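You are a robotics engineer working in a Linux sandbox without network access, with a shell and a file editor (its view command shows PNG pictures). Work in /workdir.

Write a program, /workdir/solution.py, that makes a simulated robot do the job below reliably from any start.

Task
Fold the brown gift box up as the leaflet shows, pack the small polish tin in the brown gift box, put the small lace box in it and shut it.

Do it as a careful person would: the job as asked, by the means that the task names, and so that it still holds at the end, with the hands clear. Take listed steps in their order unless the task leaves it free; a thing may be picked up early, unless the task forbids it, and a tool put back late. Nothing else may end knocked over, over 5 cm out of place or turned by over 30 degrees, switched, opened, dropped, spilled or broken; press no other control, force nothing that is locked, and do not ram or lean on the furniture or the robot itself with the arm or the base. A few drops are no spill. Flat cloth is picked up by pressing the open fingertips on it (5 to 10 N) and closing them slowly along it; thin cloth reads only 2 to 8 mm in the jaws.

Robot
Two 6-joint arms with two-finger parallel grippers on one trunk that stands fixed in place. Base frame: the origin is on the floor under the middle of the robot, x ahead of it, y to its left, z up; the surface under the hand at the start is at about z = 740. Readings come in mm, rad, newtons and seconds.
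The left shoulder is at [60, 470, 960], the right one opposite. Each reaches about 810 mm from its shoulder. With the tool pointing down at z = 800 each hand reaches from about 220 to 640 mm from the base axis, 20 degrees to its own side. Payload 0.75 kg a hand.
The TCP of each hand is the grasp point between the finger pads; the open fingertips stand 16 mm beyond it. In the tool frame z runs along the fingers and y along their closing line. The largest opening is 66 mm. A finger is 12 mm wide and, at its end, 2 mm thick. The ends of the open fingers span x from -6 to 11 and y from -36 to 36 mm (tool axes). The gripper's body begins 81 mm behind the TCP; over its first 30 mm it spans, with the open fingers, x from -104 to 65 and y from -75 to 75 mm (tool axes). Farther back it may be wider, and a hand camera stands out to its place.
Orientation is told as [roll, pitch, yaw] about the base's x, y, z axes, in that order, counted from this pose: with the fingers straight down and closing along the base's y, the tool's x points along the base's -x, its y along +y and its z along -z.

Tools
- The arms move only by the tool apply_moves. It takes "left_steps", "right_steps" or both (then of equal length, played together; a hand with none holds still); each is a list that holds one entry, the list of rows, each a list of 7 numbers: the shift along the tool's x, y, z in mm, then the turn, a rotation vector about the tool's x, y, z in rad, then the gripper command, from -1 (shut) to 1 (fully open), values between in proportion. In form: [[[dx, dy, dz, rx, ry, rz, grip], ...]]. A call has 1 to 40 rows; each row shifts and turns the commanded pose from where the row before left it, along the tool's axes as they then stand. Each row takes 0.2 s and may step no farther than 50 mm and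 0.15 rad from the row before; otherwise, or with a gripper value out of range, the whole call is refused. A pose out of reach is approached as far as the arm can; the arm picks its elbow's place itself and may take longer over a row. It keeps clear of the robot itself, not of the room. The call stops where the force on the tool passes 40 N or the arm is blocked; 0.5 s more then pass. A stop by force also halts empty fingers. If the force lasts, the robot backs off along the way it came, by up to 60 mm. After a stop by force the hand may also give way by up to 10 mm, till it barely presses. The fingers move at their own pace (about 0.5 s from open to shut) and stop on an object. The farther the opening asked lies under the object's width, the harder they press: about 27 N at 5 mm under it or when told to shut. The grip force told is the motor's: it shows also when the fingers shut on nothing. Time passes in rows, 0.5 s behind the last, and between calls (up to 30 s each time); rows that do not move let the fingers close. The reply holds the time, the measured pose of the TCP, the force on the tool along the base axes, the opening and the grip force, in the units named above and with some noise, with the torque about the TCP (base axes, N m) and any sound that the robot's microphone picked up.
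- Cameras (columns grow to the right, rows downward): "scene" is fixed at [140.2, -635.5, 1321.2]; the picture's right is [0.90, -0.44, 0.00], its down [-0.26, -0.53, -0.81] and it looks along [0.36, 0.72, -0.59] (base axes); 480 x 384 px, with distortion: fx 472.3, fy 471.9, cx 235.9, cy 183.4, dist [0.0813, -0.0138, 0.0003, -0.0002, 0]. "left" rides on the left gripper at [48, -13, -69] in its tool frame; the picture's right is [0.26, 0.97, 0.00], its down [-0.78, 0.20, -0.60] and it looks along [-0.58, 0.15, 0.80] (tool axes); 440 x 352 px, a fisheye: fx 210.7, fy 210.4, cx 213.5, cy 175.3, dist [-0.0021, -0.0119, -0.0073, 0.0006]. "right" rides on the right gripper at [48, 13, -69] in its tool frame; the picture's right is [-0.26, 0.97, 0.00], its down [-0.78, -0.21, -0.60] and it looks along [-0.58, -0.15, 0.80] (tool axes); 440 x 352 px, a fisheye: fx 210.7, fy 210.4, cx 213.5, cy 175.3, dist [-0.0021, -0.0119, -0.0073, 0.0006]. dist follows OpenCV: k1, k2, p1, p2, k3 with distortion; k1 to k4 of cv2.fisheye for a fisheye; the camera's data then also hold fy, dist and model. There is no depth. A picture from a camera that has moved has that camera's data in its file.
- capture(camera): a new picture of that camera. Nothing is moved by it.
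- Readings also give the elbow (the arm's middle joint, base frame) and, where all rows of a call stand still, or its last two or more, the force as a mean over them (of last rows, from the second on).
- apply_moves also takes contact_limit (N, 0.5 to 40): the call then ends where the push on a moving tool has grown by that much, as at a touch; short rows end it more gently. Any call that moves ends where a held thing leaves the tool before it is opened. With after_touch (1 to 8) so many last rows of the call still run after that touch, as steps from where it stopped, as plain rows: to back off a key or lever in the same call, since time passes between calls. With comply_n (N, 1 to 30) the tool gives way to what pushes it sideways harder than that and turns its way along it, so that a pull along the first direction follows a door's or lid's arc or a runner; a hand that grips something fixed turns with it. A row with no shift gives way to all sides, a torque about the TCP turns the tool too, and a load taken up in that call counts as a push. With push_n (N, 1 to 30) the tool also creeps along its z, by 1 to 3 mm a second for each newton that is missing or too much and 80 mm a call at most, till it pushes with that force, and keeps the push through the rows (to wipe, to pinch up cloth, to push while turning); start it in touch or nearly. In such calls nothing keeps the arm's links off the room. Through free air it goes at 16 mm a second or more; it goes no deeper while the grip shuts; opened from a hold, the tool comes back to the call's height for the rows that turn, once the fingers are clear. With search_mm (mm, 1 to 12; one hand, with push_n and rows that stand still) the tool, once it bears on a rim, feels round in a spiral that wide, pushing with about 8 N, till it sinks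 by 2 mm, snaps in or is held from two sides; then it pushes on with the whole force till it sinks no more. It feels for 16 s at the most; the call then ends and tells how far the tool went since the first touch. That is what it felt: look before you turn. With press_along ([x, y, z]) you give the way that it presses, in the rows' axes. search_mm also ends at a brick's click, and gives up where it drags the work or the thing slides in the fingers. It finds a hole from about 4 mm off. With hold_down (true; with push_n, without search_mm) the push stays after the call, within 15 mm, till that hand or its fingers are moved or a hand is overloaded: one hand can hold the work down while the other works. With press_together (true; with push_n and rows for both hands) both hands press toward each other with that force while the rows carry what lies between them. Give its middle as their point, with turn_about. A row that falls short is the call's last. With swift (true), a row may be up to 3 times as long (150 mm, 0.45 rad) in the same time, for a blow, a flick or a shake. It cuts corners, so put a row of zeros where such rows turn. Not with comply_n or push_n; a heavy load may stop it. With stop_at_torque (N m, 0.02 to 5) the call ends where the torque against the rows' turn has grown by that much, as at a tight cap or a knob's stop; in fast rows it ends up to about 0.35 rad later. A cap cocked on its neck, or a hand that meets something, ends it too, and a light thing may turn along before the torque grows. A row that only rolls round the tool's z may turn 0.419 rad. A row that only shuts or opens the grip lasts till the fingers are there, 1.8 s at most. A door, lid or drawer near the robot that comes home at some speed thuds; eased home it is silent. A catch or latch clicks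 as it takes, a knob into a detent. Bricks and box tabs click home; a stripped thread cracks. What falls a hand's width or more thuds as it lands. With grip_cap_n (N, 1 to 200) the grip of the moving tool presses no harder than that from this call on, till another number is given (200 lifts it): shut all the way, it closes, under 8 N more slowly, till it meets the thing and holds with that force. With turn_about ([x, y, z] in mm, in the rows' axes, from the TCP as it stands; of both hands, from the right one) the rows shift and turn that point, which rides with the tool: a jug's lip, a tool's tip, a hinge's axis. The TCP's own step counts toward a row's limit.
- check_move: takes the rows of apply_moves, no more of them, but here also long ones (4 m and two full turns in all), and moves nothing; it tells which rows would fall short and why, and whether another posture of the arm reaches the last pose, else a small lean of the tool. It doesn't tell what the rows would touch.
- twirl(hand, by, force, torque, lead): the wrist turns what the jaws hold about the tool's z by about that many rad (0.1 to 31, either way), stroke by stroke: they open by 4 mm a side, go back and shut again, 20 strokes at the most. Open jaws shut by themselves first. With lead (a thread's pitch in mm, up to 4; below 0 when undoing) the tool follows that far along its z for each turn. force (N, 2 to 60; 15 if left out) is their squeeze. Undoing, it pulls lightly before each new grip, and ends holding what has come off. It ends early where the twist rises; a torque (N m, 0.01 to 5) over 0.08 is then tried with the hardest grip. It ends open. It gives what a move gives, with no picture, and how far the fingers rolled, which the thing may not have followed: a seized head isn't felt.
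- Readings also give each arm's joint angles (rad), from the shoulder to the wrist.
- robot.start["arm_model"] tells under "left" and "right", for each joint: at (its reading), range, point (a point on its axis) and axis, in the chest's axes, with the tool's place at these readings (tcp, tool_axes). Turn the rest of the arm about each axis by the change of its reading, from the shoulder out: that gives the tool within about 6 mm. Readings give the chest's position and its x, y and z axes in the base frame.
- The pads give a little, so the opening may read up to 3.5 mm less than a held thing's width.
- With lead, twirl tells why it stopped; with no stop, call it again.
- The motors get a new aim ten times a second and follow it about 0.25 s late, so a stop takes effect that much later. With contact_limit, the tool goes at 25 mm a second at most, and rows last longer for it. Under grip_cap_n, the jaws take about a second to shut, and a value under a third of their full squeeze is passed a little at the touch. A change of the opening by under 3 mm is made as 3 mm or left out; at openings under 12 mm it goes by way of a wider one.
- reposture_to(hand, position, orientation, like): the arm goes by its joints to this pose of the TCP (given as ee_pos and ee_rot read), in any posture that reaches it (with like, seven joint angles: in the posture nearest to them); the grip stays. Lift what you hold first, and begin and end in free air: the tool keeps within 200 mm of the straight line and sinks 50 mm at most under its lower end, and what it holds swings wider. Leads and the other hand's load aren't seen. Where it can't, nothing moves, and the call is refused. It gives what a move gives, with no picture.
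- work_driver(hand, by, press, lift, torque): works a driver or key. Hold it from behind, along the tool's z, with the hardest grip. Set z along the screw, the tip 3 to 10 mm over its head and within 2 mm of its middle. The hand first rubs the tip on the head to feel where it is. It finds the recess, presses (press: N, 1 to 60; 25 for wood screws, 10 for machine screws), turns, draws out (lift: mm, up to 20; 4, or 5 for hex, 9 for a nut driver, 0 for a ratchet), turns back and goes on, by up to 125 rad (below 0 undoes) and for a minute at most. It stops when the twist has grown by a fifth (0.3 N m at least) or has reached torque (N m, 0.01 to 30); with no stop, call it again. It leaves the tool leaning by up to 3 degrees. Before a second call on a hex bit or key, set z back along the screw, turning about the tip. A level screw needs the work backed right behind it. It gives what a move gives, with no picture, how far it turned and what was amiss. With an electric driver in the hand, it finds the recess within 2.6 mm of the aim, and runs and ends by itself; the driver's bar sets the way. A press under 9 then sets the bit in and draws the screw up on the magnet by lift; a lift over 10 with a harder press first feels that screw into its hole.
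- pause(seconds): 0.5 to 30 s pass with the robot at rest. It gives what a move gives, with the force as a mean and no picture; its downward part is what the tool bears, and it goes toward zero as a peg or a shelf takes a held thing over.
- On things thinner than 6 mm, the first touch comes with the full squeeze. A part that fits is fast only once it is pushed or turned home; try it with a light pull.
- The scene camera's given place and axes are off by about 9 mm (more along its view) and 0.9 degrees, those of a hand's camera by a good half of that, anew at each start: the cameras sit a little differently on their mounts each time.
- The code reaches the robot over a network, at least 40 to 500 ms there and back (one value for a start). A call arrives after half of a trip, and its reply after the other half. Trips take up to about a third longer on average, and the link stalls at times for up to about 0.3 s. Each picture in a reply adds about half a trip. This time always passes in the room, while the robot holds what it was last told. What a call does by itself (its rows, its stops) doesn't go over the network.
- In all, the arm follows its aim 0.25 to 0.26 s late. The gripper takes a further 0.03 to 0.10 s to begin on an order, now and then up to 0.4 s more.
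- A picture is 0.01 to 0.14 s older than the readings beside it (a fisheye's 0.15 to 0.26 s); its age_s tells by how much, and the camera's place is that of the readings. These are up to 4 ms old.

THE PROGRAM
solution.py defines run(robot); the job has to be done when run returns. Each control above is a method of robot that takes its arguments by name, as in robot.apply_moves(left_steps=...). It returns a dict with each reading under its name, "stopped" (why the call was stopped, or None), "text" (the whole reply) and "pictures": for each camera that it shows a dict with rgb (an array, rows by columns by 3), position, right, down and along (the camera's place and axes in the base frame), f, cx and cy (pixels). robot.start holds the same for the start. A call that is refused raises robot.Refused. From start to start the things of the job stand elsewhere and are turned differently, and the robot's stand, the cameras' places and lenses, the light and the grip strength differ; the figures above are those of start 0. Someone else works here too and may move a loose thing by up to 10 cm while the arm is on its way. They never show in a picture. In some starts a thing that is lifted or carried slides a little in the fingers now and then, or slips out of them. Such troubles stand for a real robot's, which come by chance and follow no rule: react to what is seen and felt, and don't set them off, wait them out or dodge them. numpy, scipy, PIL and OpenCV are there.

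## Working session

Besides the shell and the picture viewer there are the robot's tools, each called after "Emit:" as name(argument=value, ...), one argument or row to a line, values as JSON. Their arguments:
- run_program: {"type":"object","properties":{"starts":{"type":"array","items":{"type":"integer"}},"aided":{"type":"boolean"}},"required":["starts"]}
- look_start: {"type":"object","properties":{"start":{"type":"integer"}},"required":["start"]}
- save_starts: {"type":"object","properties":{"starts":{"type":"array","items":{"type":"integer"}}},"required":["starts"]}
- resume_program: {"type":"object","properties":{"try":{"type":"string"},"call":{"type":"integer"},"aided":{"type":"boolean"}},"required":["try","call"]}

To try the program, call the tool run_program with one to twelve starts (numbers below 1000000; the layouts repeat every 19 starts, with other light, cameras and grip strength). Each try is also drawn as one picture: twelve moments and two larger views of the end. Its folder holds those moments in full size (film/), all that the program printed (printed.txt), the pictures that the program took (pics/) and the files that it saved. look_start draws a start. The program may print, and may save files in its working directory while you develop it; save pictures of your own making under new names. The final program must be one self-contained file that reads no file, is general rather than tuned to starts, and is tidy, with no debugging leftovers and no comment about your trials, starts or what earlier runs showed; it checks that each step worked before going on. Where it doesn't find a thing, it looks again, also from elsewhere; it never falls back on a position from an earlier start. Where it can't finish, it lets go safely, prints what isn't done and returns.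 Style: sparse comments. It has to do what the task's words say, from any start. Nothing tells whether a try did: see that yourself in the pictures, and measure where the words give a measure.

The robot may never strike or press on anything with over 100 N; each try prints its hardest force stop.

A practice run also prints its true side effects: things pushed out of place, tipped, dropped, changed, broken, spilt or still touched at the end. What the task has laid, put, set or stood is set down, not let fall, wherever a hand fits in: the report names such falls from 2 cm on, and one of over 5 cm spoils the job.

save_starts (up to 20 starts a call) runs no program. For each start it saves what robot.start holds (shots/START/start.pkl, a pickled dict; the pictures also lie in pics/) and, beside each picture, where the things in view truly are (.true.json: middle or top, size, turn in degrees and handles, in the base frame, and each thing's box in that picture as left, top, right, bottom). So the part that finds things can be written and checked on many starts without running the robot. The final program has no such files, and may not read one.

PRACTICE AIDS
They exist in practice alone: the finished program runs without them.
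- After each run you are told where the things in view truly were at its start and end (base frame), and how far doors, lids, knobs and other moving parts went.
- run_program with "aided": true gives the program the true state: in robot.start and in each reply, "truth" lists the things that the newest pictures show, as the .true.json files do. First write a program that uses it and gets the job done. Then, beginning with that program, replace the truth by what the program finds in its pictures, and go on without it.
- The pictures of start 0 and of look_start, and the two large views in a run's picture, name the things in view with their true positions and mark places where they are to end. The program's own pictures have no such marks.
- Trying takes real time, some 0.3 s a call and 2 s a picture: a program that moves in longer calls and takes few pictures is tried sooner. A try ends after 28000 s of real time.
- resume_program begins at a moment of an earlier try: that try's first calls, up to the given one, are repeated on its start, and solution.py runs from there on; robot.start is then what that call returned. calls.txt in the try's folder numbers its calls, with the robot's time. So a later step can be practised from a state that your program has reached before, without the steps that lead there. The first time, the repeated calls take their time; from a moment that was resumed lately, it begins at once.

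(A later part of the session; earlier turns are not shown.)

```bash
cd /workdir; sed -n 1,330p src/e_fold.py
```

```text
PRESS, SPAN = 12., 295
STANCES = grid(range(-180, 180, 20), (5, 15, 25, 35, 45), range(-180, 180, 45))
SHUT_HEIGHT = 51.5
PUSHED_EDGES = {0: (-134, 49), 90: (0, -167), 180: (134, 49), 270: (0, 277)}
ROLLED = {'front wall': 90, 'wall top': 90, 'inner wall': 90}


def family(name):
    """A panel with all that hang on it."""
    return [name] + [k for child in CREASES if PANELS[child][0] == name for k in family(child)]


def slope_of(box):
    """The lid's angle from the table behind it: 180 when shut."""
    return box['back wall'] + box['lid']


def standoff(Rs, outward, normal, up):
    """How far a pad's tip stays from a face that the finger's last millimetres touch; outward is from its mate."""
    corners = np.array([(x, y, -u) for u in (0, up) for x in (-5 - .35 * u, 5 + .3 * u) for y in (.09 * u, 2 + .43 * u)])
    n = np.einsum('...ji,...j->...i', Rs, normal)
    n[..., 1] *= np.sign(np.einsum('...j,...j', Rs[..., 1], outward))
    return CARD / 2 - (n @ corners.T).min(-1)


def against(way, force, share=1.):
    """Waypoints for the hand that holds the box down: it leans against the other's pushes."""
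    return [to(force=-force * UP - share * push * [1, 1, 0]) for *_, push in way]


class Folder(Seer):
    def crease_frame(self, name):
        """Axes along the crease, outward and up, and its middle on the table."""
        _, at, axes, _ = PANELS[name]
        return self.box.axes() @ axes, self.box.at(at)

    def swung(self, name, angles):
        """A panel and all that hang on it, as blocks, at other angles."""
        return self.box.but(angles).blocks(set(PANELS) - set(family(name)))

    def plan_press(self, hand, spots, blocks, balls, height=CARD, order=.05, edge=8):
        """Where and how the shut fingers can press the card at one of the spots, given on the flat blank."""
        spots = self.box.at([(x, y, height) for x, y in spots])
        spots = spots[inside(self.rims, spots) > edge]
        Rs = aim(STANCES[:, 0], STANCES[:, 1], 0, STANCES[:, 2])
        liking = np.tile(STANCES[:, 1] / 60, len(spots)) + np.repeat(np.arange(len(spots)) * order, len(Rs))
        low = 5 * abs(Rs[:, 2, 0]) + 2 * abs(Rs[:, 2, 1])
        p = (spots[:, None] + low[:, None] * UP).reshape(-1, 3)
        Rs = np.tile(Rs, (len(spots), 1, 1))
        i, cost = self.choose(hand, np.stack([p, p + 50 * UP, hover(p, Rs)], 1), Rs, 0., liking, blocks, balls, span=SPAN)
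        return p[i], Rs[i], cost

    def press(self, hand, p, R, force=PRESS, slow=14, exact=False):
        self.travel(hand, hover(p, R), R, 0., self.box.blocks())
        self.move({hand: [to(p + 50 * UP), to(p + slow * UP)]}, 15, exact=exact)
        self.move({hand: [to(p), to(force=-force * UP)]}, 5, rest=1)

    def feel_table(self, hand, p):
        """How far from p the tip meets the table; the card is too thin to go by the pictures alone."""
        self.move({hand: to(p - UP, force=-6 * UP)}, 3, rest=2)
        off = self.arm[hand].tip()[0][2] - p[2]
        self.note('table', round(off, 1))  # dev
        return np.clip(off, -4.5, 5.5) * UP

    def scoops(self, name, tilts, places):
        """Tool axes with one pad facing the crease, and that finger's tip from the tips' middle at full width."""
        axes, _ = self.crease_frame(name)
        c = grid((0,), tilts, range(-48, 49, 8), (-90, 90), places)
        Rs = axes @ aim(c[:, 0] - 90, c[:, 1], c[:, 2], c[:, 3])
        finger = Rs[:, :, 1] * np.sign(Rs[:, :, 1] @ axes[:, 1])[:, None]
        return c, Rs, finger

    @staticmethod
    def under(length, angle, tilt):
        """Where the tip is, outward and up from the crease, with the panel on it at this angle."""
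        t, ramp = rad(angle), rad(85 - tilt)
        slope = np.maximum(t, ramp)
        depth = np.interp(angle, (40, 100), (20, 11))
        out = length * np.cos(t) - depth * np.cos(slope) + CARD / 2 * np.sin(t)
        return out, np.maximum(2, length * np.sin(t) - depth * np.sin(slope) + CARD / 2 * (1 - np.cos(t)))

    def flat_under(self, name):
        """The box as it stands while the panel's parent is pressed to the table."""
        if PANELS[name][0] == 'lid':
            return self.box.but({'rock': max(self.box['lid'] - 6, 0), 'lid': max(self.box['lid'] - 6, 0)})
        return self.box.but({'rock': 0})

    def plan_crease(self, hand, name, top, dwell):
        """The folding hand's tool axes and path, and the holding hand's poses."""
        parent, at, local, _ = PANELS[name]
        rocking = parent == 'base' and self.box[name] < 18 and self.box['rock'] < 3
        raised, flat = self.flat_under('lid flap') if rocking else self.box, self.flat_under(name)
        length = 101 if name == 'front wall' else length_of(name)
        axes, origin = self.crease_frame(name)
        places = (0, -30, 30, -50 * np.sign(local[1, 0])) if 'side' in name else (0, -15, 10) if 'wing' in name else (0, -25, 25)
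        c, Rs, finger = self.scoops(name, (30, 36, 42, 48), places)
        drop = 5 * abs(Rs[:, 2, 0])

        def middle(out, up, width=WIDE):
            return origin + np.stack([c[:, 4], out + 0 * drop, up + drop], -1) @ axes.T - finger * width / 2

        edge = raised.on(name, at + np.c_[c[:, 4], c[:, 4] * 0 + length, c[:, 4] * 0] @ local.T)
        edge = (edge - origin) @ axes
        gap = -finger[:, 2] * WIDE
        entry = np.maximum(edge[:, 2] - np.minimum(gap * .6, 20), 2)
        inward = (edge[:, 2] - entry - 3) * np.tan(rad(c[:, 1] + 5))
        outside = middle(edge[:, 1] + 14, entry)
        way = np.stack([hover(outside, Rs), outside + 50 * UP, outside, middle(edge[:, 1] - inward, entry)], 1)
        angles = np.linspace(25, top, int(top / 10))
        widths = np.interp(angles, (70, 130), (WIDE, 24))
        arc = np.stack([middle(*self.under(length, t, c[:, 1]), w) for t, w in zip(angles, widths)], 1)
        liking = ((c[:, 1] - 44) / 9) ** 2 + abs(c[:, 2]) / 60 + np.maximum(0, 22 - edge[:, 2]) / 6 + 9 * (gap < 19)
        blocks = flat.blocks(family(name)) + raised.blocks(family(name) + ['base', parent])
        i, cost = self.choose(hand, np.concatenate([way, arc[:, ::-3]], 1), Rs, np.r_[[WIDE] * 4, widths[::-3]], liking, blocks)

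        swept = self.arm[hand].balls(arc[i, ::-2], Rs[i], widths[::-2])
        blocks = flat.blocks([parent]) + [b for t in (60, 100, 140, top) if t <= top for b in self.swung(name, {**flat.v, name: t})]
        spots = [(at + local @ (a, -d, 0))[:2] for d in (47, 67, 87, 107) for a in (0, 30, -30, 52, -52)]
        spots = [(x, y) for x, y in spots if parent == 'base' or abs(x) < 60 and 150 < y < 205]
        *hold, more = self.plan_press(OTHER[hand], spots, blocks, swept, **({} if parent == 'base' else dict(order=.15, edge=50)))
        rocker = None
        if rocking:
            spots = [(x, y) for y in (165, 145, 190) for x in (0, 35, -35, 65, -65)]
            rocker = self.plan_press(OTHER[hand], spots, raised.blocks(['lid']), self.arm[hand].balls(way[i], Rs[i], WIDE))[:2]
        return dict(name=name, top=top, dwell=dwell, R=Rs[i], way=way[i], arc=list(zip(arc[i], widths, angles)),
                    hold=hold, rocker=rocker, wedged=hand, cost=cost + more)

    def crease(self, hand, plan):
        """Gets a finger under the panel and folds it over while the other hand holds its parent down."""
        other, name, rocker, lid = OTHER[hand], plan['name'], plan['rocker'], self.box['lid']
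        if rocker:
            # Pressing the raised lid flat tips the base up, which lets the finger in.
            self.press(other, *rocker, 4, 40)
            self.box = self.flat_under('lid flap')
            self.glance(hand, loose={'rock': (0, 24), 'lid': (0, 24)})
            if self.box['rock'] < 4:
                raise Trouble('the base does not tip up')
            plan = self.plan_crease(hand, name, plan['top'], plan['dwell'])
        way = plan['way']
        self.travel(hand, way[0], plan['R'], WIDE, self.box.blocks())
        self.move({hand: [to(way[1]), to(way[2])]}, 12, exact=True)
        self.move({hand: to(way[3])}, 6)
        if rocker:
            self.rise(other)
            self.box = self.box.but({'rock': 0, 'lid': lid})
        hold = PRESS if PANELS[name][0] == 'base' else 16
        self.press(other, *plan['hold'], hold, 35)
        self.note('held')  # dev
        axes, begin, moved = self.crease_frame(name)[0], self.box[name], 0
        if 'wing' in name:
            self.box = self.flat_under(name).but({name: max(begin, 20)})
            moved = self.drift(hand, PANELS[name][1], {'rock': (4, 20), 'lid': (4, 20)})
        ahead = [to(p + moved, None, w, np.interp(t, (115, 150), (2, 5)) * axes @ [0, -np.sin(rad(t)), np.cos(rad(t))])
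                 for p, w, t in plan['arc'] if t > begin - 10]
        for k in range(0, len(ahead), 3):
            self.move({hand: ahead[k:k + 3], other: against(ahead[k:k + 3], hold, .6)}, 7)
        self.note('top')  # dev
        if plan['dwell']:
            self.pause(plan['dwell'])
        stays = max(.55 * plan['top'] - 4, begin)
        back = [to(p + moved, None, w, np.zeros(3)) for p, w, t in plan['arc'] if t > stays - 30][::-1]
        self.move({hand: back + [to(back[-1][0] + 6 * axes[:, 1])], other: to(force=-hold * UP)}, 9)
        self.rise(hand)
        self.rise(other)

    def plan_lift(self, hand, place):
        """One pad bears on the far edge of the lid's flap and carries it up by friction."""
        axes, origin = self.crease_frame('lid')
        c, Rs, finger = self.scoops('lid', (12, 18), (place,))
        drop = 5 * abs(Rs[:, 2, 0])
        reach = length_of('lid') + length_of('lid flap')

        def middle(radius, t):
            at = np.stack([c[:, 4], radius * np.cos(t) + 0 * drop, radius * np.sin(t) + drop], -1)
            return origin + at @ axes.T - finger * WIDE / 2

        angles = rad(np.r_[self.box['lid'] * (self.box['lid'] > 3) + np.array([0, 5]), 20, 30, 40, 48, 55])
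        outside = middle(reach + 9, angles[0])
        ways = np.stack([hover(outside, Rs), outside + 15 * UP, outside] + [middle(reach - .5, t) for t in angles]
                        + [middle(reach + 30, angles[-1])], 1)
        liking = abs(c[:, 1] - 12) / 60 + abs(c[:, 2]) / 15 + abs(c[:, 4]) / 100
        i, cost = self.choose(hand, ways, Rs, WIDE, liking, [], span=SPAN)
        blocks = self.box.but({'lid': 60}).blocks(['back wall', 'base'])
        swept = self.arm[hand].balls(ways[i, 2:], Rs[i], WIDE)
        spots = [(place + x, y) for x in (0, 25, -25) for y in (88, 45, 0)]
        *hold, more = self.plan_press(OTHER[hand], spots, blocks, swept, order=.2)
        pushes = [-7 * axes @ [0, np.cos(t), np.sin(t)] for t in angles]
        return dict(R=Rs[i], way=ways[i], pushes=pushes, hold=hold, cost=cost + more)

    def lift_lid(self, hand, plan):
        """Bends the lid's crease till it keeps an angle: that makes the lid a handle and a lever."""
        other, pushes = OTHER[hand], plan['pushes']
        self.press(other, *plan['hold'], 18)
        self.travel(hand, plan['way'][0], plan['R'], WIDE, self.box.blocks(), rest=2)
        way = plan['way'] + self.drift(hand, PANELS['lid flap'][1])
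        self.move({hand: to(way[1])}, exact=True)
        way = way + self.feel_table(hand, way[2]) - .5 * UP
        self.move({hand: [to(way[2], force=-3 * UP), to(way[3], force=pushes[0] - 3 * UP)]}, 3, rest=1)
        self.note('touch', (self.box.axes().T @ (self.arm[hand].tip()[0] - way[3])).round(1))  # dev
        self.move({hand: [to(p, force=push) for p, push in zip(way[4:], pushes[1:])]}, 7)
        self.note('top')  # dev
        self.move({hand: [to(force=np.zeros(3)), to(way[-1])]}, 10)
        self.rise(other)

    def plan_push(self, hand, azimuth, distance):
        """The fingertips bear on a straight edge of the flat blank, in line with its weight; spread ones steer it best."""
        axes = self.box.axes() @ turn(2, rad(azimuth))
        c = np.r_[grid([0], range(-40, 41, 10), (0, 180), (WIDE, 44)), grid(range(0, 360, 30), (20, 30, 40), range(0, 360, 90), [0])]
        Rs = axes @ aim(c[:, 0], c[:, 1], 0, c[:, 2])
        ahead, low = axes[:, 0], 5 * abs(Rs[:, 2, :1]) + 2 * abs(Rs[:, 2, 1:2])
        p = self.box.at([*PUSHED_EDGES[azimuth], 0]) - 5 * ahead + low * UP
        ways = np.stack([hover(p - 12 * ahead, Rs), p - 12 * ahead + 15 * UP, p - 12 * ahead, p + distance / 2 * ahead,
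                         p + distance * ahead, hover(p + (distance - 8) * ahead, Rs)], 1)
        liking = abs(c[:, 1]) / 30 + (WIDE - c[:, 3]) / 60
        i, cost = self.choose(hand, ways, Rs, c[:, 3:], liking, [], jump=1, span=SPAN + 15)
        x, y, _ = self.box.at([0, 0, 0]) + distance * ahead
        return dict(way=ways[i], R=Rs[i], width=c[i, 3], ahead=ahead, after={'x': x, 'y': y}, cost=cost)

    def push(self, hand, plan):
        way, ahead = plan['way'], plan['ahead']
        self.make_way(hand, way, [plan['R']] * len(way), WIDE, self.box.blocks())
        self.travel(hand, way[0], plan['R'], plan['width'], self.box.blocks())
        self.move({hand: to(way[1])}, exact=True)
        way = way + self.feel_table(hand, way[2])
        self.move({hand: [to(way[2], force=-2 * UP), to(way[4], force=-2 * UP + 2 * ahead)]}, 6, rest=2)
        self.note('pushed')  # dev
        self.move({hand: to(way[4] - 8 * ahead, force=np.zeros(3))}, 4)
        self.rise(hand)

    def handles(self):
        """Where the blank can be gripped: panel, tool axes, liking, the way in and the lift."""
        found = []
        if self.box['lid flap'] < 40:
            c, Rs, _ = self.scoops('lid flap', (36, 44, 52), (0, 25, -25, 45, -45))
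            out = self.box.axes()[:, 1]
            p = self.box.on('lid flap', np.c_[c[:, 4], c[:, 4] * 0 + 260, c[:, 4] * 0])
            liking = 1 + abs(c[:, 1] - 46) / 15 + abs(c[:, 2]) / 40 + abs(c[:, 4]) / 100
            found.append(('lid', Rs, liking, [p + 70 * UP + 14 * out, p + 25 * UP + 14 * out, p], 25 * UP - 12 * out))
        for name in ('left side', 'right side', 'front wall'):
            if self.box[name] > 65 and (name != 'front wall' or self.box['inner wall'] > 80):
                axes, origin = self.crease_frame(name)
                c, Rs, _ = self.scoops(name, (0, 10, -10), (0, 22, -22))
                off = -3.3 if name == 'front wall' else 28 / np.tan(rad(self.box[name]))
                p = origin + np.c_[c[:, 4], c[:, 4] * 0 + off, c[:, 4] * 0 + 28] @ axes.T
                liking = abs(c[:, 1]) / 10 + abs(c[:, 2]) / 40 + abs(c[:, 4]) / 60
                found.append((name, Rs, liking, [p + 70 * UP, p + 32 * UP, p], 3 * UP))
        return found

    def plan_shift(self, hand, route):
        """A grip and a way that slide the box through these places."""
        start, plans = self.box.at([0, 0, 0]), []
        for name, Rs, liking, way, lift in self.handles():
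            stages = [(self.box, p) for p in way] + [(box, way[-1] + lift) for box in route] + [(route[-1], p) for p in way[::-1]]
            spins = [box.axes() @ self.box.axes().T for box, _ in stages]
            ways = np.stack([(p - start) @ S.T + box.at([0, 0, 0]) for (box, p), S in zip(stages, spins)], 1)
            Rs = np.stack([S @ Rs for S in spins], 1)
            own = self.box.blocks(family(name) + ['base'] if name == 'lid' else [name, 'wall top', 'inner wall'])
            liking = liking + np.where(clearance(self.arm[hand].balls(way[-1], Rs[:, 0], 36.), own) > 0, 0, np.inf)
            with contextlib.suppress(Blocked):
                i, cost = self.choose(hand, ways, Rs, 36., liking, [], jump=.7)
                widths = [40] * 3 + [0] * (len(route) + 1) + [36] * 2
                plans.append(dict(way=[to(*w) for w in zip(ways[i], Rs[i], widths)], bends={'lid flap': 10} if name == 'lid' else {}, cost=cost))
        if not plans:
            raise Blocked('nowhere to grip the box')
        return min(plans, key=lambda plan: plan['cost'])

    def shift(self, hand, plan):
        """Takes a raised panel by its faces and slides the box to a new place."""
        way = plan['way']
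        self.make_way(hand, [w[0] for w in way], [w[1] for w in way], 36., self.box.blocks())
        self.travel(hand, *way[0][:3], self.box.blocks())
        self.move({hand: way[1:3]}, 10)
        self.move({hand: [to(width=0), way[3]]}, 5, rest=3)
        self.move({hand: way[4:-2] + [to(width=36)]}, 6, rest=1)
        self.move({hand: way[-2:]}, 8)

    def plan_ear(self, hand, name):
        """The jaws take the ear by its faces and twist it about its crease."""
        side, at = PANELS[name][:2]
        sx, sy = np.sign(at[:2])
        c = grid((0, -10, 10, -18, 18), (0, 180))
        grips = aim(90 * sy, -c[:, 0], 0, c[:, 1])
        angles = np.linspace(self.box[name], 155, 14)
        axes = self.box.axes() @ turn(1, rad(2 * sx)) @ turn(2, rad(angles) * sx * sy)
        way = self.box.at([sx * 86.6, sy * 63, 0]) + axes @ [0, sy * 35, 31]
        way, Rs = np.tile(np.r_[way[:1] + [90 * UP, 35 * UP], way], (len(c), 1, 1)), axes[np.r_[0, 0, :14]] @ grips[:, None]
        widths = np.r_[30, 30, 30, 0 * angles[1:]]
        i, cost = self.choose(hand, way, Rs, widths, abs(c[:, 0]) / 20, self.box.blocks(family(side)), jump=1)
        swept = self.arm[hand].balls(way[i, ::2], Rs[i, ::2], widths[::2])
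        spots = [(sx * x, -sy * y) for y in (45, 20, 92) for x in (30, 0, -35)]
        blocks = self.box.blocks(['base', 'back wall', 'front wall']) + self.swung(name, {name: 100})
        *hold, more = self.plan_press(OTHER[hand], spots, blocks, swept)
        return dict(way=[to(*w) for w in zip(way[i], Rs[i], widths)], angles=angles, hold=hold, cost=cost + more)

    def fold_ear(self, hand, plan):
        way = plan['way']
        self.press(OTHER[hand], *plan['hold'], force=8)
        self.travel(hand, *way[0][:3], self.box.blocks())
        self.move({hand: way[1:3]}, 10)
        self.grip(hand, 0)
        self.move({hand: way[3:]}, 10)
        self.note('top')  # dev
        self.pause(12)
        back = [w for w, t in zip(way[2:], plan['angles']) if t > 84][::-1]
        self.move({hand: back + [to(width=24)]}, 10, rest=2)
        self.rise(hand)
        self.rise(OTHER[hand])

    def plan_roll(self, hand, place):
        """The inner finger carries the inner wall over and down, till both pinch the double wall."""
        axes = self.box.axes()
        inward = axes[:, 1]
        c = grid((24, 16), range(-48, 49, 8), (-90, 90), (place,))
        wall, bent = self.box['front wall'], np.clip(self.box['wall top'] + self.box['inner wall'], 4, 100)
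        knots = np.array([(wall - 14, bent), (86, bent), (86, 80), (90, 130), (90, 156)] if bent < 40 else
                         [(wall - 10, bent - 10), (min(wall + 15, 86), min(bent + 25, 130)), (88, 135), (90, 156)], float)
        stages = np.concatenate([np.linspace(a, b, int(norm(b - a) / 14) + 1, False) for a, b in zip(knots, knots[1:])] + [knots[-1:]])
        ways, Rs, widths, pushes = [], [], [], []
        for wall, over in stages:
            box = self.box.but({'front wall': wall, 'wall top': over * .6, 'inner wall': over * .4})
            R, t = box.frames()['inner wall']
            tool = axes @ aim(90, (c[:, 0] + 4) * np.interp(over, (100, 160), (1, 0)) - 4, c[:, 1], c[:, 2])
            finger = tool[:, :, 1] * np.sign(tool[:, :, 1] @ inward)[:, None]
            tip = R @ [0, -121.3 - np.interp(over, (110, 160), (36, 38)), 0] + t + c[:, 3:] * axes[:, 0]
            tip -= R[:, 2] * standoff(tool, finger, -R[:, 2], 10)[:, None]
            behind = (tip - box.on('front wall', [0, -114.7, -CARD / 2])) @ inward + np.interp(over, (60, 100, 150), (25, 14, 8))
            widths.append(np.clip(behind / (finger @ inward), 30, WIDE))
            ways.append(tip - finger * widths[-1][:, None] / 2)
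```

```bash
cd /workdir; sed -n 330,600p src/e_fold.py
```

```text
            ways.append(tip - finger * widths[-1][:, None] / 2)
            Rs.append(tool)
            pushes.append(R[:, 2] * np.interp(over, (5, 15, 40, 100, 150), (1, 4, 4, 2, 3)))
        ways = np.stack([ways[0] + 50 * UP - 30 * inward, ways[0] + 20 * pushes[0] / -norm(pushes[0])] + ways, 1)
        Rs, widths = np.stack(Rs[:1] * 2 + Rs, 1), np.stack(widths[:1] * 2 + widths, 1)
        liking = (24 - c[:, 0]) / 8 + (c[:, 1] / 28) ** 2
        blocks = self.box.blocks(family('front wall') + ['left front ear', 'right front ear'])
        i, cost = self.choose(hand, ways, Rs, widths, liking, blocks)
        swept = self.arm[hand].balls(ways[i, ::2], Rs[i, ::2], widths[i, ::2])
        spots = [(x, y) for x in (place * .6, 0, -place * .6) for y in (25, 40, 10)] + [(0, 54)]
        blocks = self.box.blocks(['base']) + [b for over in (10, 35, 60, 90) for b in self.swung(
            'front wall', {'front wall': 92, 'wall top': over * .8, 'inner wall': over * .2})]
        *hold, more = self.plan_press(OTHER[hand], spots, blocks, swept)
        more += self.plan_seat(OTHER[hand], swept[-1])[2]
        way = [to(*w) for w in zip(ways[i], Rs[i], widths[i], [np.zeros(3)] * 2 + pushes)]
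        return dict(way=way, down=2 + np.argmax(stages[:, 1] > 100), hold=hold, cost=cost + more,
                    sprung=[{'front wall': 50, 'wall top': 55, 'inner wall': inner} for inner in (25, 65)])

    def plan_seat(self, hand, balls):
        """A press on the wall's top, with the fingertips lying across it."""
        box = self.box.but({**ROLLED, 'wall top': 70, 'inner wall': 110})
        c = grid((0, 180, 30, 150), (10, 20, 30, 38), (0, 10, -10), (90, -90, 60, -60, 120, -120), (50, -50, 62, -62, 72, -72))
        Rs = box.axes() @ aim(*c[:, :4].T)
        p = box.at(np.c_[c[:, 4], 0 * c[:, 4] - 61, 53 + 5 * abs(Rs[:, 2, 0])])
        liking = c[:, 1] / 40 + abs(c[:, 2]) / 15 + abs(Rs[:, :, 0] @ box.axes()[:, 0]) * 1.5 + (c[:, 0] % 180 > 0)
        liking[inside(self.rims, p) < 15] = np.inf
        blocks = box.blocks(family('front wall') + ['left front ear', 'right front ear'])
        i, cost = self.choose(hand, np.stack([p, p + 50 * UP, hover(p, Rs)], 1), Rs, 0., liking, blocks, balls)
        return p[i], Rs[i], cost

    def reach_seat(self, hand):
        """The robot may keep its arms farther apart than planned; then a roomier pose is tried."""
        for gap in (0, 20, 40):
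            p, R, _ = self.plan_seat(hand, self.balls_of(OTHER[hand]) + gap * np.r_[np.eye(3), -np.eye(3)][:, None])
            try:
                return self.press(hand, p, R, 12, exact=True)
            except Short:
                self.note('short')  # dev
                self.rise(hand)
                self.anchor(hand)
        raise Trouble('the hands are in each other\'s way')

    def roll(self, hand, plan):
        """Rolls the inner wall over the ears and presses its tabs into the floor."""
        other, arm, way = OTHER[hand], self.arm[hand], plan['way']
        self.press(other, *plan['hold'], force=20)
        self.travel(hand, *way[0][:3], self.box.blocks())
        self.move({hand: way[1]}, 12, exact=True)
        over, down = way[2:plan['down']], way[plan['down']:]
        self.move({hand: over, other: against(over, 20)}, 5, persist=2)
        self.note('over')  # dev
        self.move({hand: down, other: against(down, 20)}, 2.5, persist=3)
        self.note('down')  # dev
        if arm.astray()[2] > 20:
            raise Trouble('the inner wall does not go over')
        clicks = self.clicks
        self.pinch_wall(hand)
        self.rise(other)
        p, R = arm.tip()
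        inward = R[:, 1] * np.sign(R[:, 1] @ self.box.axes()[:, 1])
        centre = p + inward * 63.3 - self.box.axes()[:, 0] * (self.box.axes()[:, 0] @ (p - self.box.at([0, 0, 0])))
        self.box = self.box.but({'x': centre[0], 'y': centre[1], 'yaw': deg(np.arctan2(-inward[0], inward[1])) % 360, **ROLLED})
        self.reach_seat(other)
        for force in (18, 21, 21):
            self.grip(hand, 0, 5, grip_cap_n=3)
            self.move({other: to(force=-force * UP)}, 5, rest=3)
            self.note('seat', arm.opening)  # dev
            self.move({other: to(force=-6 * UP)}, 5)
            if self.clicks > clicks:
                break
            self.grip(hand, 0, 5, grip_cap_n=200)
        self.grip(hand, 30, 4, grip_cap_n=200)
        self.note('seated')  # dev
        self.rise(other)
        self.home(other)
        self.rise(hand)

    def pinch_wall(self, hand):
        """The tabs drag on the floor, so the jaws go low and rock, which lifts the inner wall."""
        arm, along = self.arm[hand], self.box.axes()[:, 0]
        p, R = arm.goal()

        def rocked(angle, width=None, force=None):
            return {hand: to(p, from_vec(along * rad(angle)) @ R, width, force)}

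        self.move({hand: to(force=-5 * UP), OTHER[hand]: to(force=-20 * UP)}, persist=2)
        for attempt in range(4):
            self.grip(hand, 0, 5, persist=2)
            self.note('pinched', arm.opening)  # dev
            for angle in (4, 8, 12, 16):
                if arm.opening > 10.5:
                    self.move(rocked(angle, force=np.zeros(3)), 2, rest=1, persist=2)
            self.note('rocked', arm.opening)  # dev
            if arm.opening > 11:
                self.pause(5)
                self.note('waited', arm.opening)  # dev
            if arm.opening < 11:
                break
            p = p - 2 * UP * (attempt < 2)
            self.grip(hand, 28, 2, persist=2)
            self.move(rocked(-3, force=-4 * UP), 3, persist=2)
            self.bear_down(hand, 2)
            self.note('lowered', arm.opening)  # dev
        self.move(rocked(4, force=np.zeros(3)), 3, persist=2)
        self.note('level', arm.opening)  # dev
        if not 4 < arm.opening < 12:
            raise Trouble('the double wall is not between the fingers')

    def tipped(self, wall, lid):
        """The box tipped backward, with these angles in its creases and the lid flat on the table."""
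        box = self.box.but({'rock': wall + lid, 'back wall': wall, 'lid': lid})
        x, y, z = self.box.at([0, LID_CREASE, CARD / 2]) - box.on('lid', [0, LID_CREASE, 0])
        return box.but({'x': box['x'] + x, 'y': box['y'] + y, 'z': box['z'] + z})

    def plan_back(self, hand, side):
        """The jaws take a side wall and tip the whole box backward, while the lid is held down."""
        c = grid((44, 36, 28), (0, 8, -8), (0, 180), (-22, -8))
        stages = [(wall, 0) for wall in np.linspace(0, 84, 11)] + [(50, 34), (48, 14)]
        boxes = [self.tipped(*stage) for stage in stages]
        spots = np.c_[side * 86.6 + 0 * c[:, 3], c[:, 3], 27 + 0 * c[:, 3]]
        ways = np.stack([box.on('base', spots) for box in boxes], 1)
        ways = np.concatenate([ways[:, :1] + [75 * UP, 32 * UP], ways], 1)
        Rs = np.stack([box.frames()['base'][0] @ aim(90, *c[:, :3].T) for box in boxes[:1] * 2 + boxes], 1)
        widths = [36] * 2 + [0] * len(boxes)
        i, cost = self.choose(hand, ways, Rs, widths, (44 - c[:, 0]) / 20 + abs(c[:, 1]) / 8 + (c[:, 3] + 22) / 30, [], jump=1)
        blocks = [b for box in boxes[::5] for b in box.blocks(['back wall', 'lid'])]
        spots = [(-side * x, y) for y in (160, 190) for x in (0, 20, 35)]
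        *hold, more = self.plan_press(OTHER[hand], spots, blocks, self.arm[hand].balls(ways[i, 2::2], Rs[i, 2::2], 0.), edge=35)
        pushes = [self.box.axes() @ [0, min(wall / 6, 4.5), -wall / 13] for wall, _ in stages[:-2]]
        return dict(way=[to(*w, 0 * UP) for w in zip(ways[i], Rs[i], widths)], pushes=pushes, boxes=boxes, hold=hold, cost=cost + more)

    def raise_back(self, hand, plan):
        other, way, arc, boxes = OTHER[hand], plan['way'], plan['way'][2:], plan['boxes']
        flat = int(self.box['back wall'] / 8.4 + .5)
        self.travel(hand, *way[0][:3], self.box.blocks())
        self.move({hand: [way[1], to(arc[0][0])]}, 10)
        self.grip(hand, 0)
        self.move({hand: arc[:flat + 1]}, 8)
        self.box = boxes[flat]
        self.press(other, *plan['hold'], 18, 35)
        self.note('held', self.arm[hand].opening)  # dev
        ahead = [(*waypoint[:3], push) for waypoint, push in zip(arc, plan['pushes'])][flat:]
        self.move({hand: ahead, other: against(ahead, 18, .6)}, 7)
        self.note('top')  # dev
        self.pause(8)
        self.move({hand: arc[-2], other: to(force=-18 * UP)}, 6)
        self.note('lid')  # dev
        self.pause(6)
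        self.move({hand: arc[-1]}, 8)
        self.box = boxes[-1]
        self.rise(other)
        self.home(other)
        self.note('free')  # dev
        self.box = boxes[0]
        self.move({hand: arc[6::-1]}, 8)
        self.grip(hand, 30)
        self.move({hand: way[1::-1]}, 8)

    def closing(self, slope, flap=None, forward=0):
        """The box while its lid, at this angle from the table, is being shut."""
        wall = np.interp(slope, (min(slope_of(self.box), 129), 130), (self.box['back wall'], 90))
        x, y, _ = self.box.at([0, -forward, 0])
        flap = flap or min(self.box['lid flap'], 62)
        return self.box.but({'x': x, 'y': y, 'rock': 0, 'back wall': wall, 'lid': slope - wall, 'lid flap': flap})

    def front_ways(self, slope):
        """For the hand in front: to be a stop, back for a look, round the flap and down with it, and out."""
        stages = [(slope, flap) for flap in np.linspace(min(self.box['lid flap'], 62) - 25, 119, 5)]
        stages += [(max(slope + 1, 151), 120), (max(slope + 3, 155), 121), (max(slope + 3, 161), 120), (168, 108)]
        tuck = [self.closing(at, flap).on('lid flap', [0, 237.3 + np.interp(at, (152, 161, 168), (30, 22, 13)), -CARD / 2 - 3.5])
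                for at, flap in stages]
        stop, back, out = [self.box.at([(0, y, z) for y, z in way]) for way in (
            [(-110, 100), (-86, 24), (-74, 24)], [(-100, 40), (-115, 130)], [(-76, 62), (-100, 90)])]
        return stop, back, tuck, out

    def plan_shut(self, hand, deeper):
        """One hand lies astride the lid's crease; the other is a stop, and then tucks the flap in."""
        axes = self.box.axes()
        half = int(np.clip(slope_of(self.box), 151, 166))
        slopes = np.r_[np.linspace(slope_of(self.box) - 10, half, 8), np.maximum((153.5, 157, 163, 170), half)]
        c = grid((0,), range(-24, 25, 8), (90, -90))
        ways, Rs, widths = [], [], []
        for slope in slopes:
            box = self.closing(slope)
            upper = box.on('lid', [0, LID_CREASE + 57, -CARD / 2 - 1.5])
            lower = self.closing(max(slope, 153)).on('back wall', [0, 102, -CARD / 2 - 2])
            across = axes.T @ (self.closing(max(slope, 153)).on('lid', [0, LID_CREASE + 57, -CARD / 2 - 1.5]) - lower)
            tool = axes @ aim(-90, np.interp(slope, (80, 153), (22, 0)) + deg(np.arctan2(across[2], -across[1])), c[:, 1], c[:, 2])
            finger = tool[:, :, 1] * np.sign(tool[:, 2:, 1])
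            widths.append(norm(across) - np.interp(slope, (35, 70), (26, 0)))
            ways.append(upper - finger * widths[-1] / 2 - tool[:, :, 2] * 5 * abs(np.sin(rad(c[:, 1:2]))))
            Rs.append(tool)
        ways = np.stack([ways[0] + 40 * UP + 50 * axes[:, 1]] + ways, 1)
        Rs, widths = np.stack(Rs[:1] + Rs, 1), widths[:1] + widths
        i, cost = self.choose(hand, ways, Rs, widths, abs(c[:, 1]) / 12, self.box.blocks(family('back wall') + ['base']))
        swept = self.arm[hand].balls(ways[i, -5:], Rs[i, -5:], widths[-5:])

        way = np.concatenate(self.front_ways(half - 4))
        s = grid((90,), (36, 44, 52), range(-16, 17, 8), (0, 180))
        tools = axes @ aim(*s.T)
        liking = abs(s[:, 2]) / 10 + abs(s[:, 1] - 48) / 15
        k, more = self.choose(OTHER[hand], np.tile(way, (len(s), 1, 1)), tools, 30., liking, [], swept)
        return dict(way=[to(*w) for w in zip(ways[i], Rs[i], widths)], half=half, deeper=deeper, R=tools[k], wedged=OTHER[hand],
                    sprung=[{'back wall': 52, 'lid': 52, 'lid flap': flap} for flap in (58, 78)], cost=cost + more)

    def shut(self, hand, plan):
        """Brings the lid down with its flap inside the front wall; it then stands a little ajar."""
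        other, arm, way, ahead = OTHER[hand], self.arm[hand], plan['way'], self.box.axes()[:, 1]
        stop, back = self.front_ways(plan['half'])[:2]
        self.travel(other, stop[0], plan['R'], 30., self.box.blocks())
        self.move({other: [to(p) for p in stop[1:]]}, 8)
        self.travel(hand, *way[0][:3], self.box.blocks())
        self.move({hand: way[1]}, 10, exact=self.box['lid'] < 30)
        self.move({hand: way[2:8]}, 6, rest=2)
        # Going back up would overshoot and free the box, so what the hand is off comes out of the way still left.
        lift = np.clip(-arm.astray()[2] - 1, -9, 7) * UP
        way = [to(p + lift, R, width) for p, R, width, _ in way[8:]]
        self.move({hand: way[0]}, 6, rest=1)
        self.note('half', lift[2].round())  # dev
        self.move({other: [to(p) for p in back]}, 10, rest=2)
        seen = self.likeliest(other, [self.closing(plan['half'] + more, forward=4.5) for more in range(-14, 4)])
        tuck, out = self.front_ways(slope_of(seen))[2:]
        if self.spoil: self.spoil, tuck, out = self.spoil - 1, [p - 11 * ahead for p in tuck], out - [8 * ahead, 0 * UP]  # dev
        self.move({other: to(tuck[0])}, 10, exact=True)

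        def following(p):
            return p + (plan['deeper'] + np.clip((arm.astray() - self.arm[other].astray()) @ ahead, -6, 6)) * ahead

        for p, push in zip(tuck[1:5], (.5, 2, 3, 3.5)):
            self.move({other: to(following(p), force=push * ahead), hand: to(force=-.7 * push * ahead)}, 4, rest=1)
        self.note('tucked', (arm.astray() @ ahead).round(1), (self.arm[other].astray() @ ahead).round(1))  # dev
        self.snap(other)  # dev
        for waypoint, p in zip(way[1:], tuck[5:]):
            self.move({hand: to(*waypoint[:3], -3 * ahead - 3 * UP), other: to(following(p), force=3 * ahead)}, 4, rest=1)
            self.note('down', (arm.astray() @ ahead).round(1), (self.arm[other].astray() @ ahead).round(1))  # dev
        self.bear_down(hand, 4, 2)
        self.move({other: to(out[0], force=np.zeros(3)), hand: to(force=arm.force * UP)}, 3, rest=1)
        self.move({other: to(out[1])}, 8)
        self.note('out')  # dev
        self.pause(10)
        self.note('dwelt')  # dev
        self.rise(hand)
        self.rise(other)

    def bear_down(self, hand, within, steps=4):
        """Presses harder, step by step, till the hand has come down to its goal."""
        arm = self.arm[hand]
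        for _ in range(steps):
            if arm.astray()[2] < within:
                break
            self.move({hand: to(force=arm.force - 2.5 * UP)}, rest=2)
            self.note('bear')  # dev

    def plan_latch(self, hand, lower):
        """A press on the front of a lid that is tucked in but stands ajar."""
        p, R, cost = self.plan_press(hand, [(0, -36)], self.box.blocks(['lid']), self.balls_of(OTHER[hand]), SHUT_HEIGHT)
        return dict(p=p, R=R, lower=lower, sprung=[{'back wall': 52, 'lid': 56, 'lid flap': 78}], cost=cost)

    def latch(self, hand, plan):
        p = plan['p']
        self.press(hand, p + 16.5 * UP, plan['R'], 0, 27, exact=True)
        self.note('front')  # dev
        # A flap that has caught on the wall's top holds the lid higher, and must not be crushed.
        if self.arm[hand].astray()[2] < 7:
            self.move({hand: to(p - plan['lower'] * UP)}, 5, rest=2)
            self.bear_down(hand, 2)
            self.pause(6)
            self.note('pressed')  # dev
        self.rise(hand)
```

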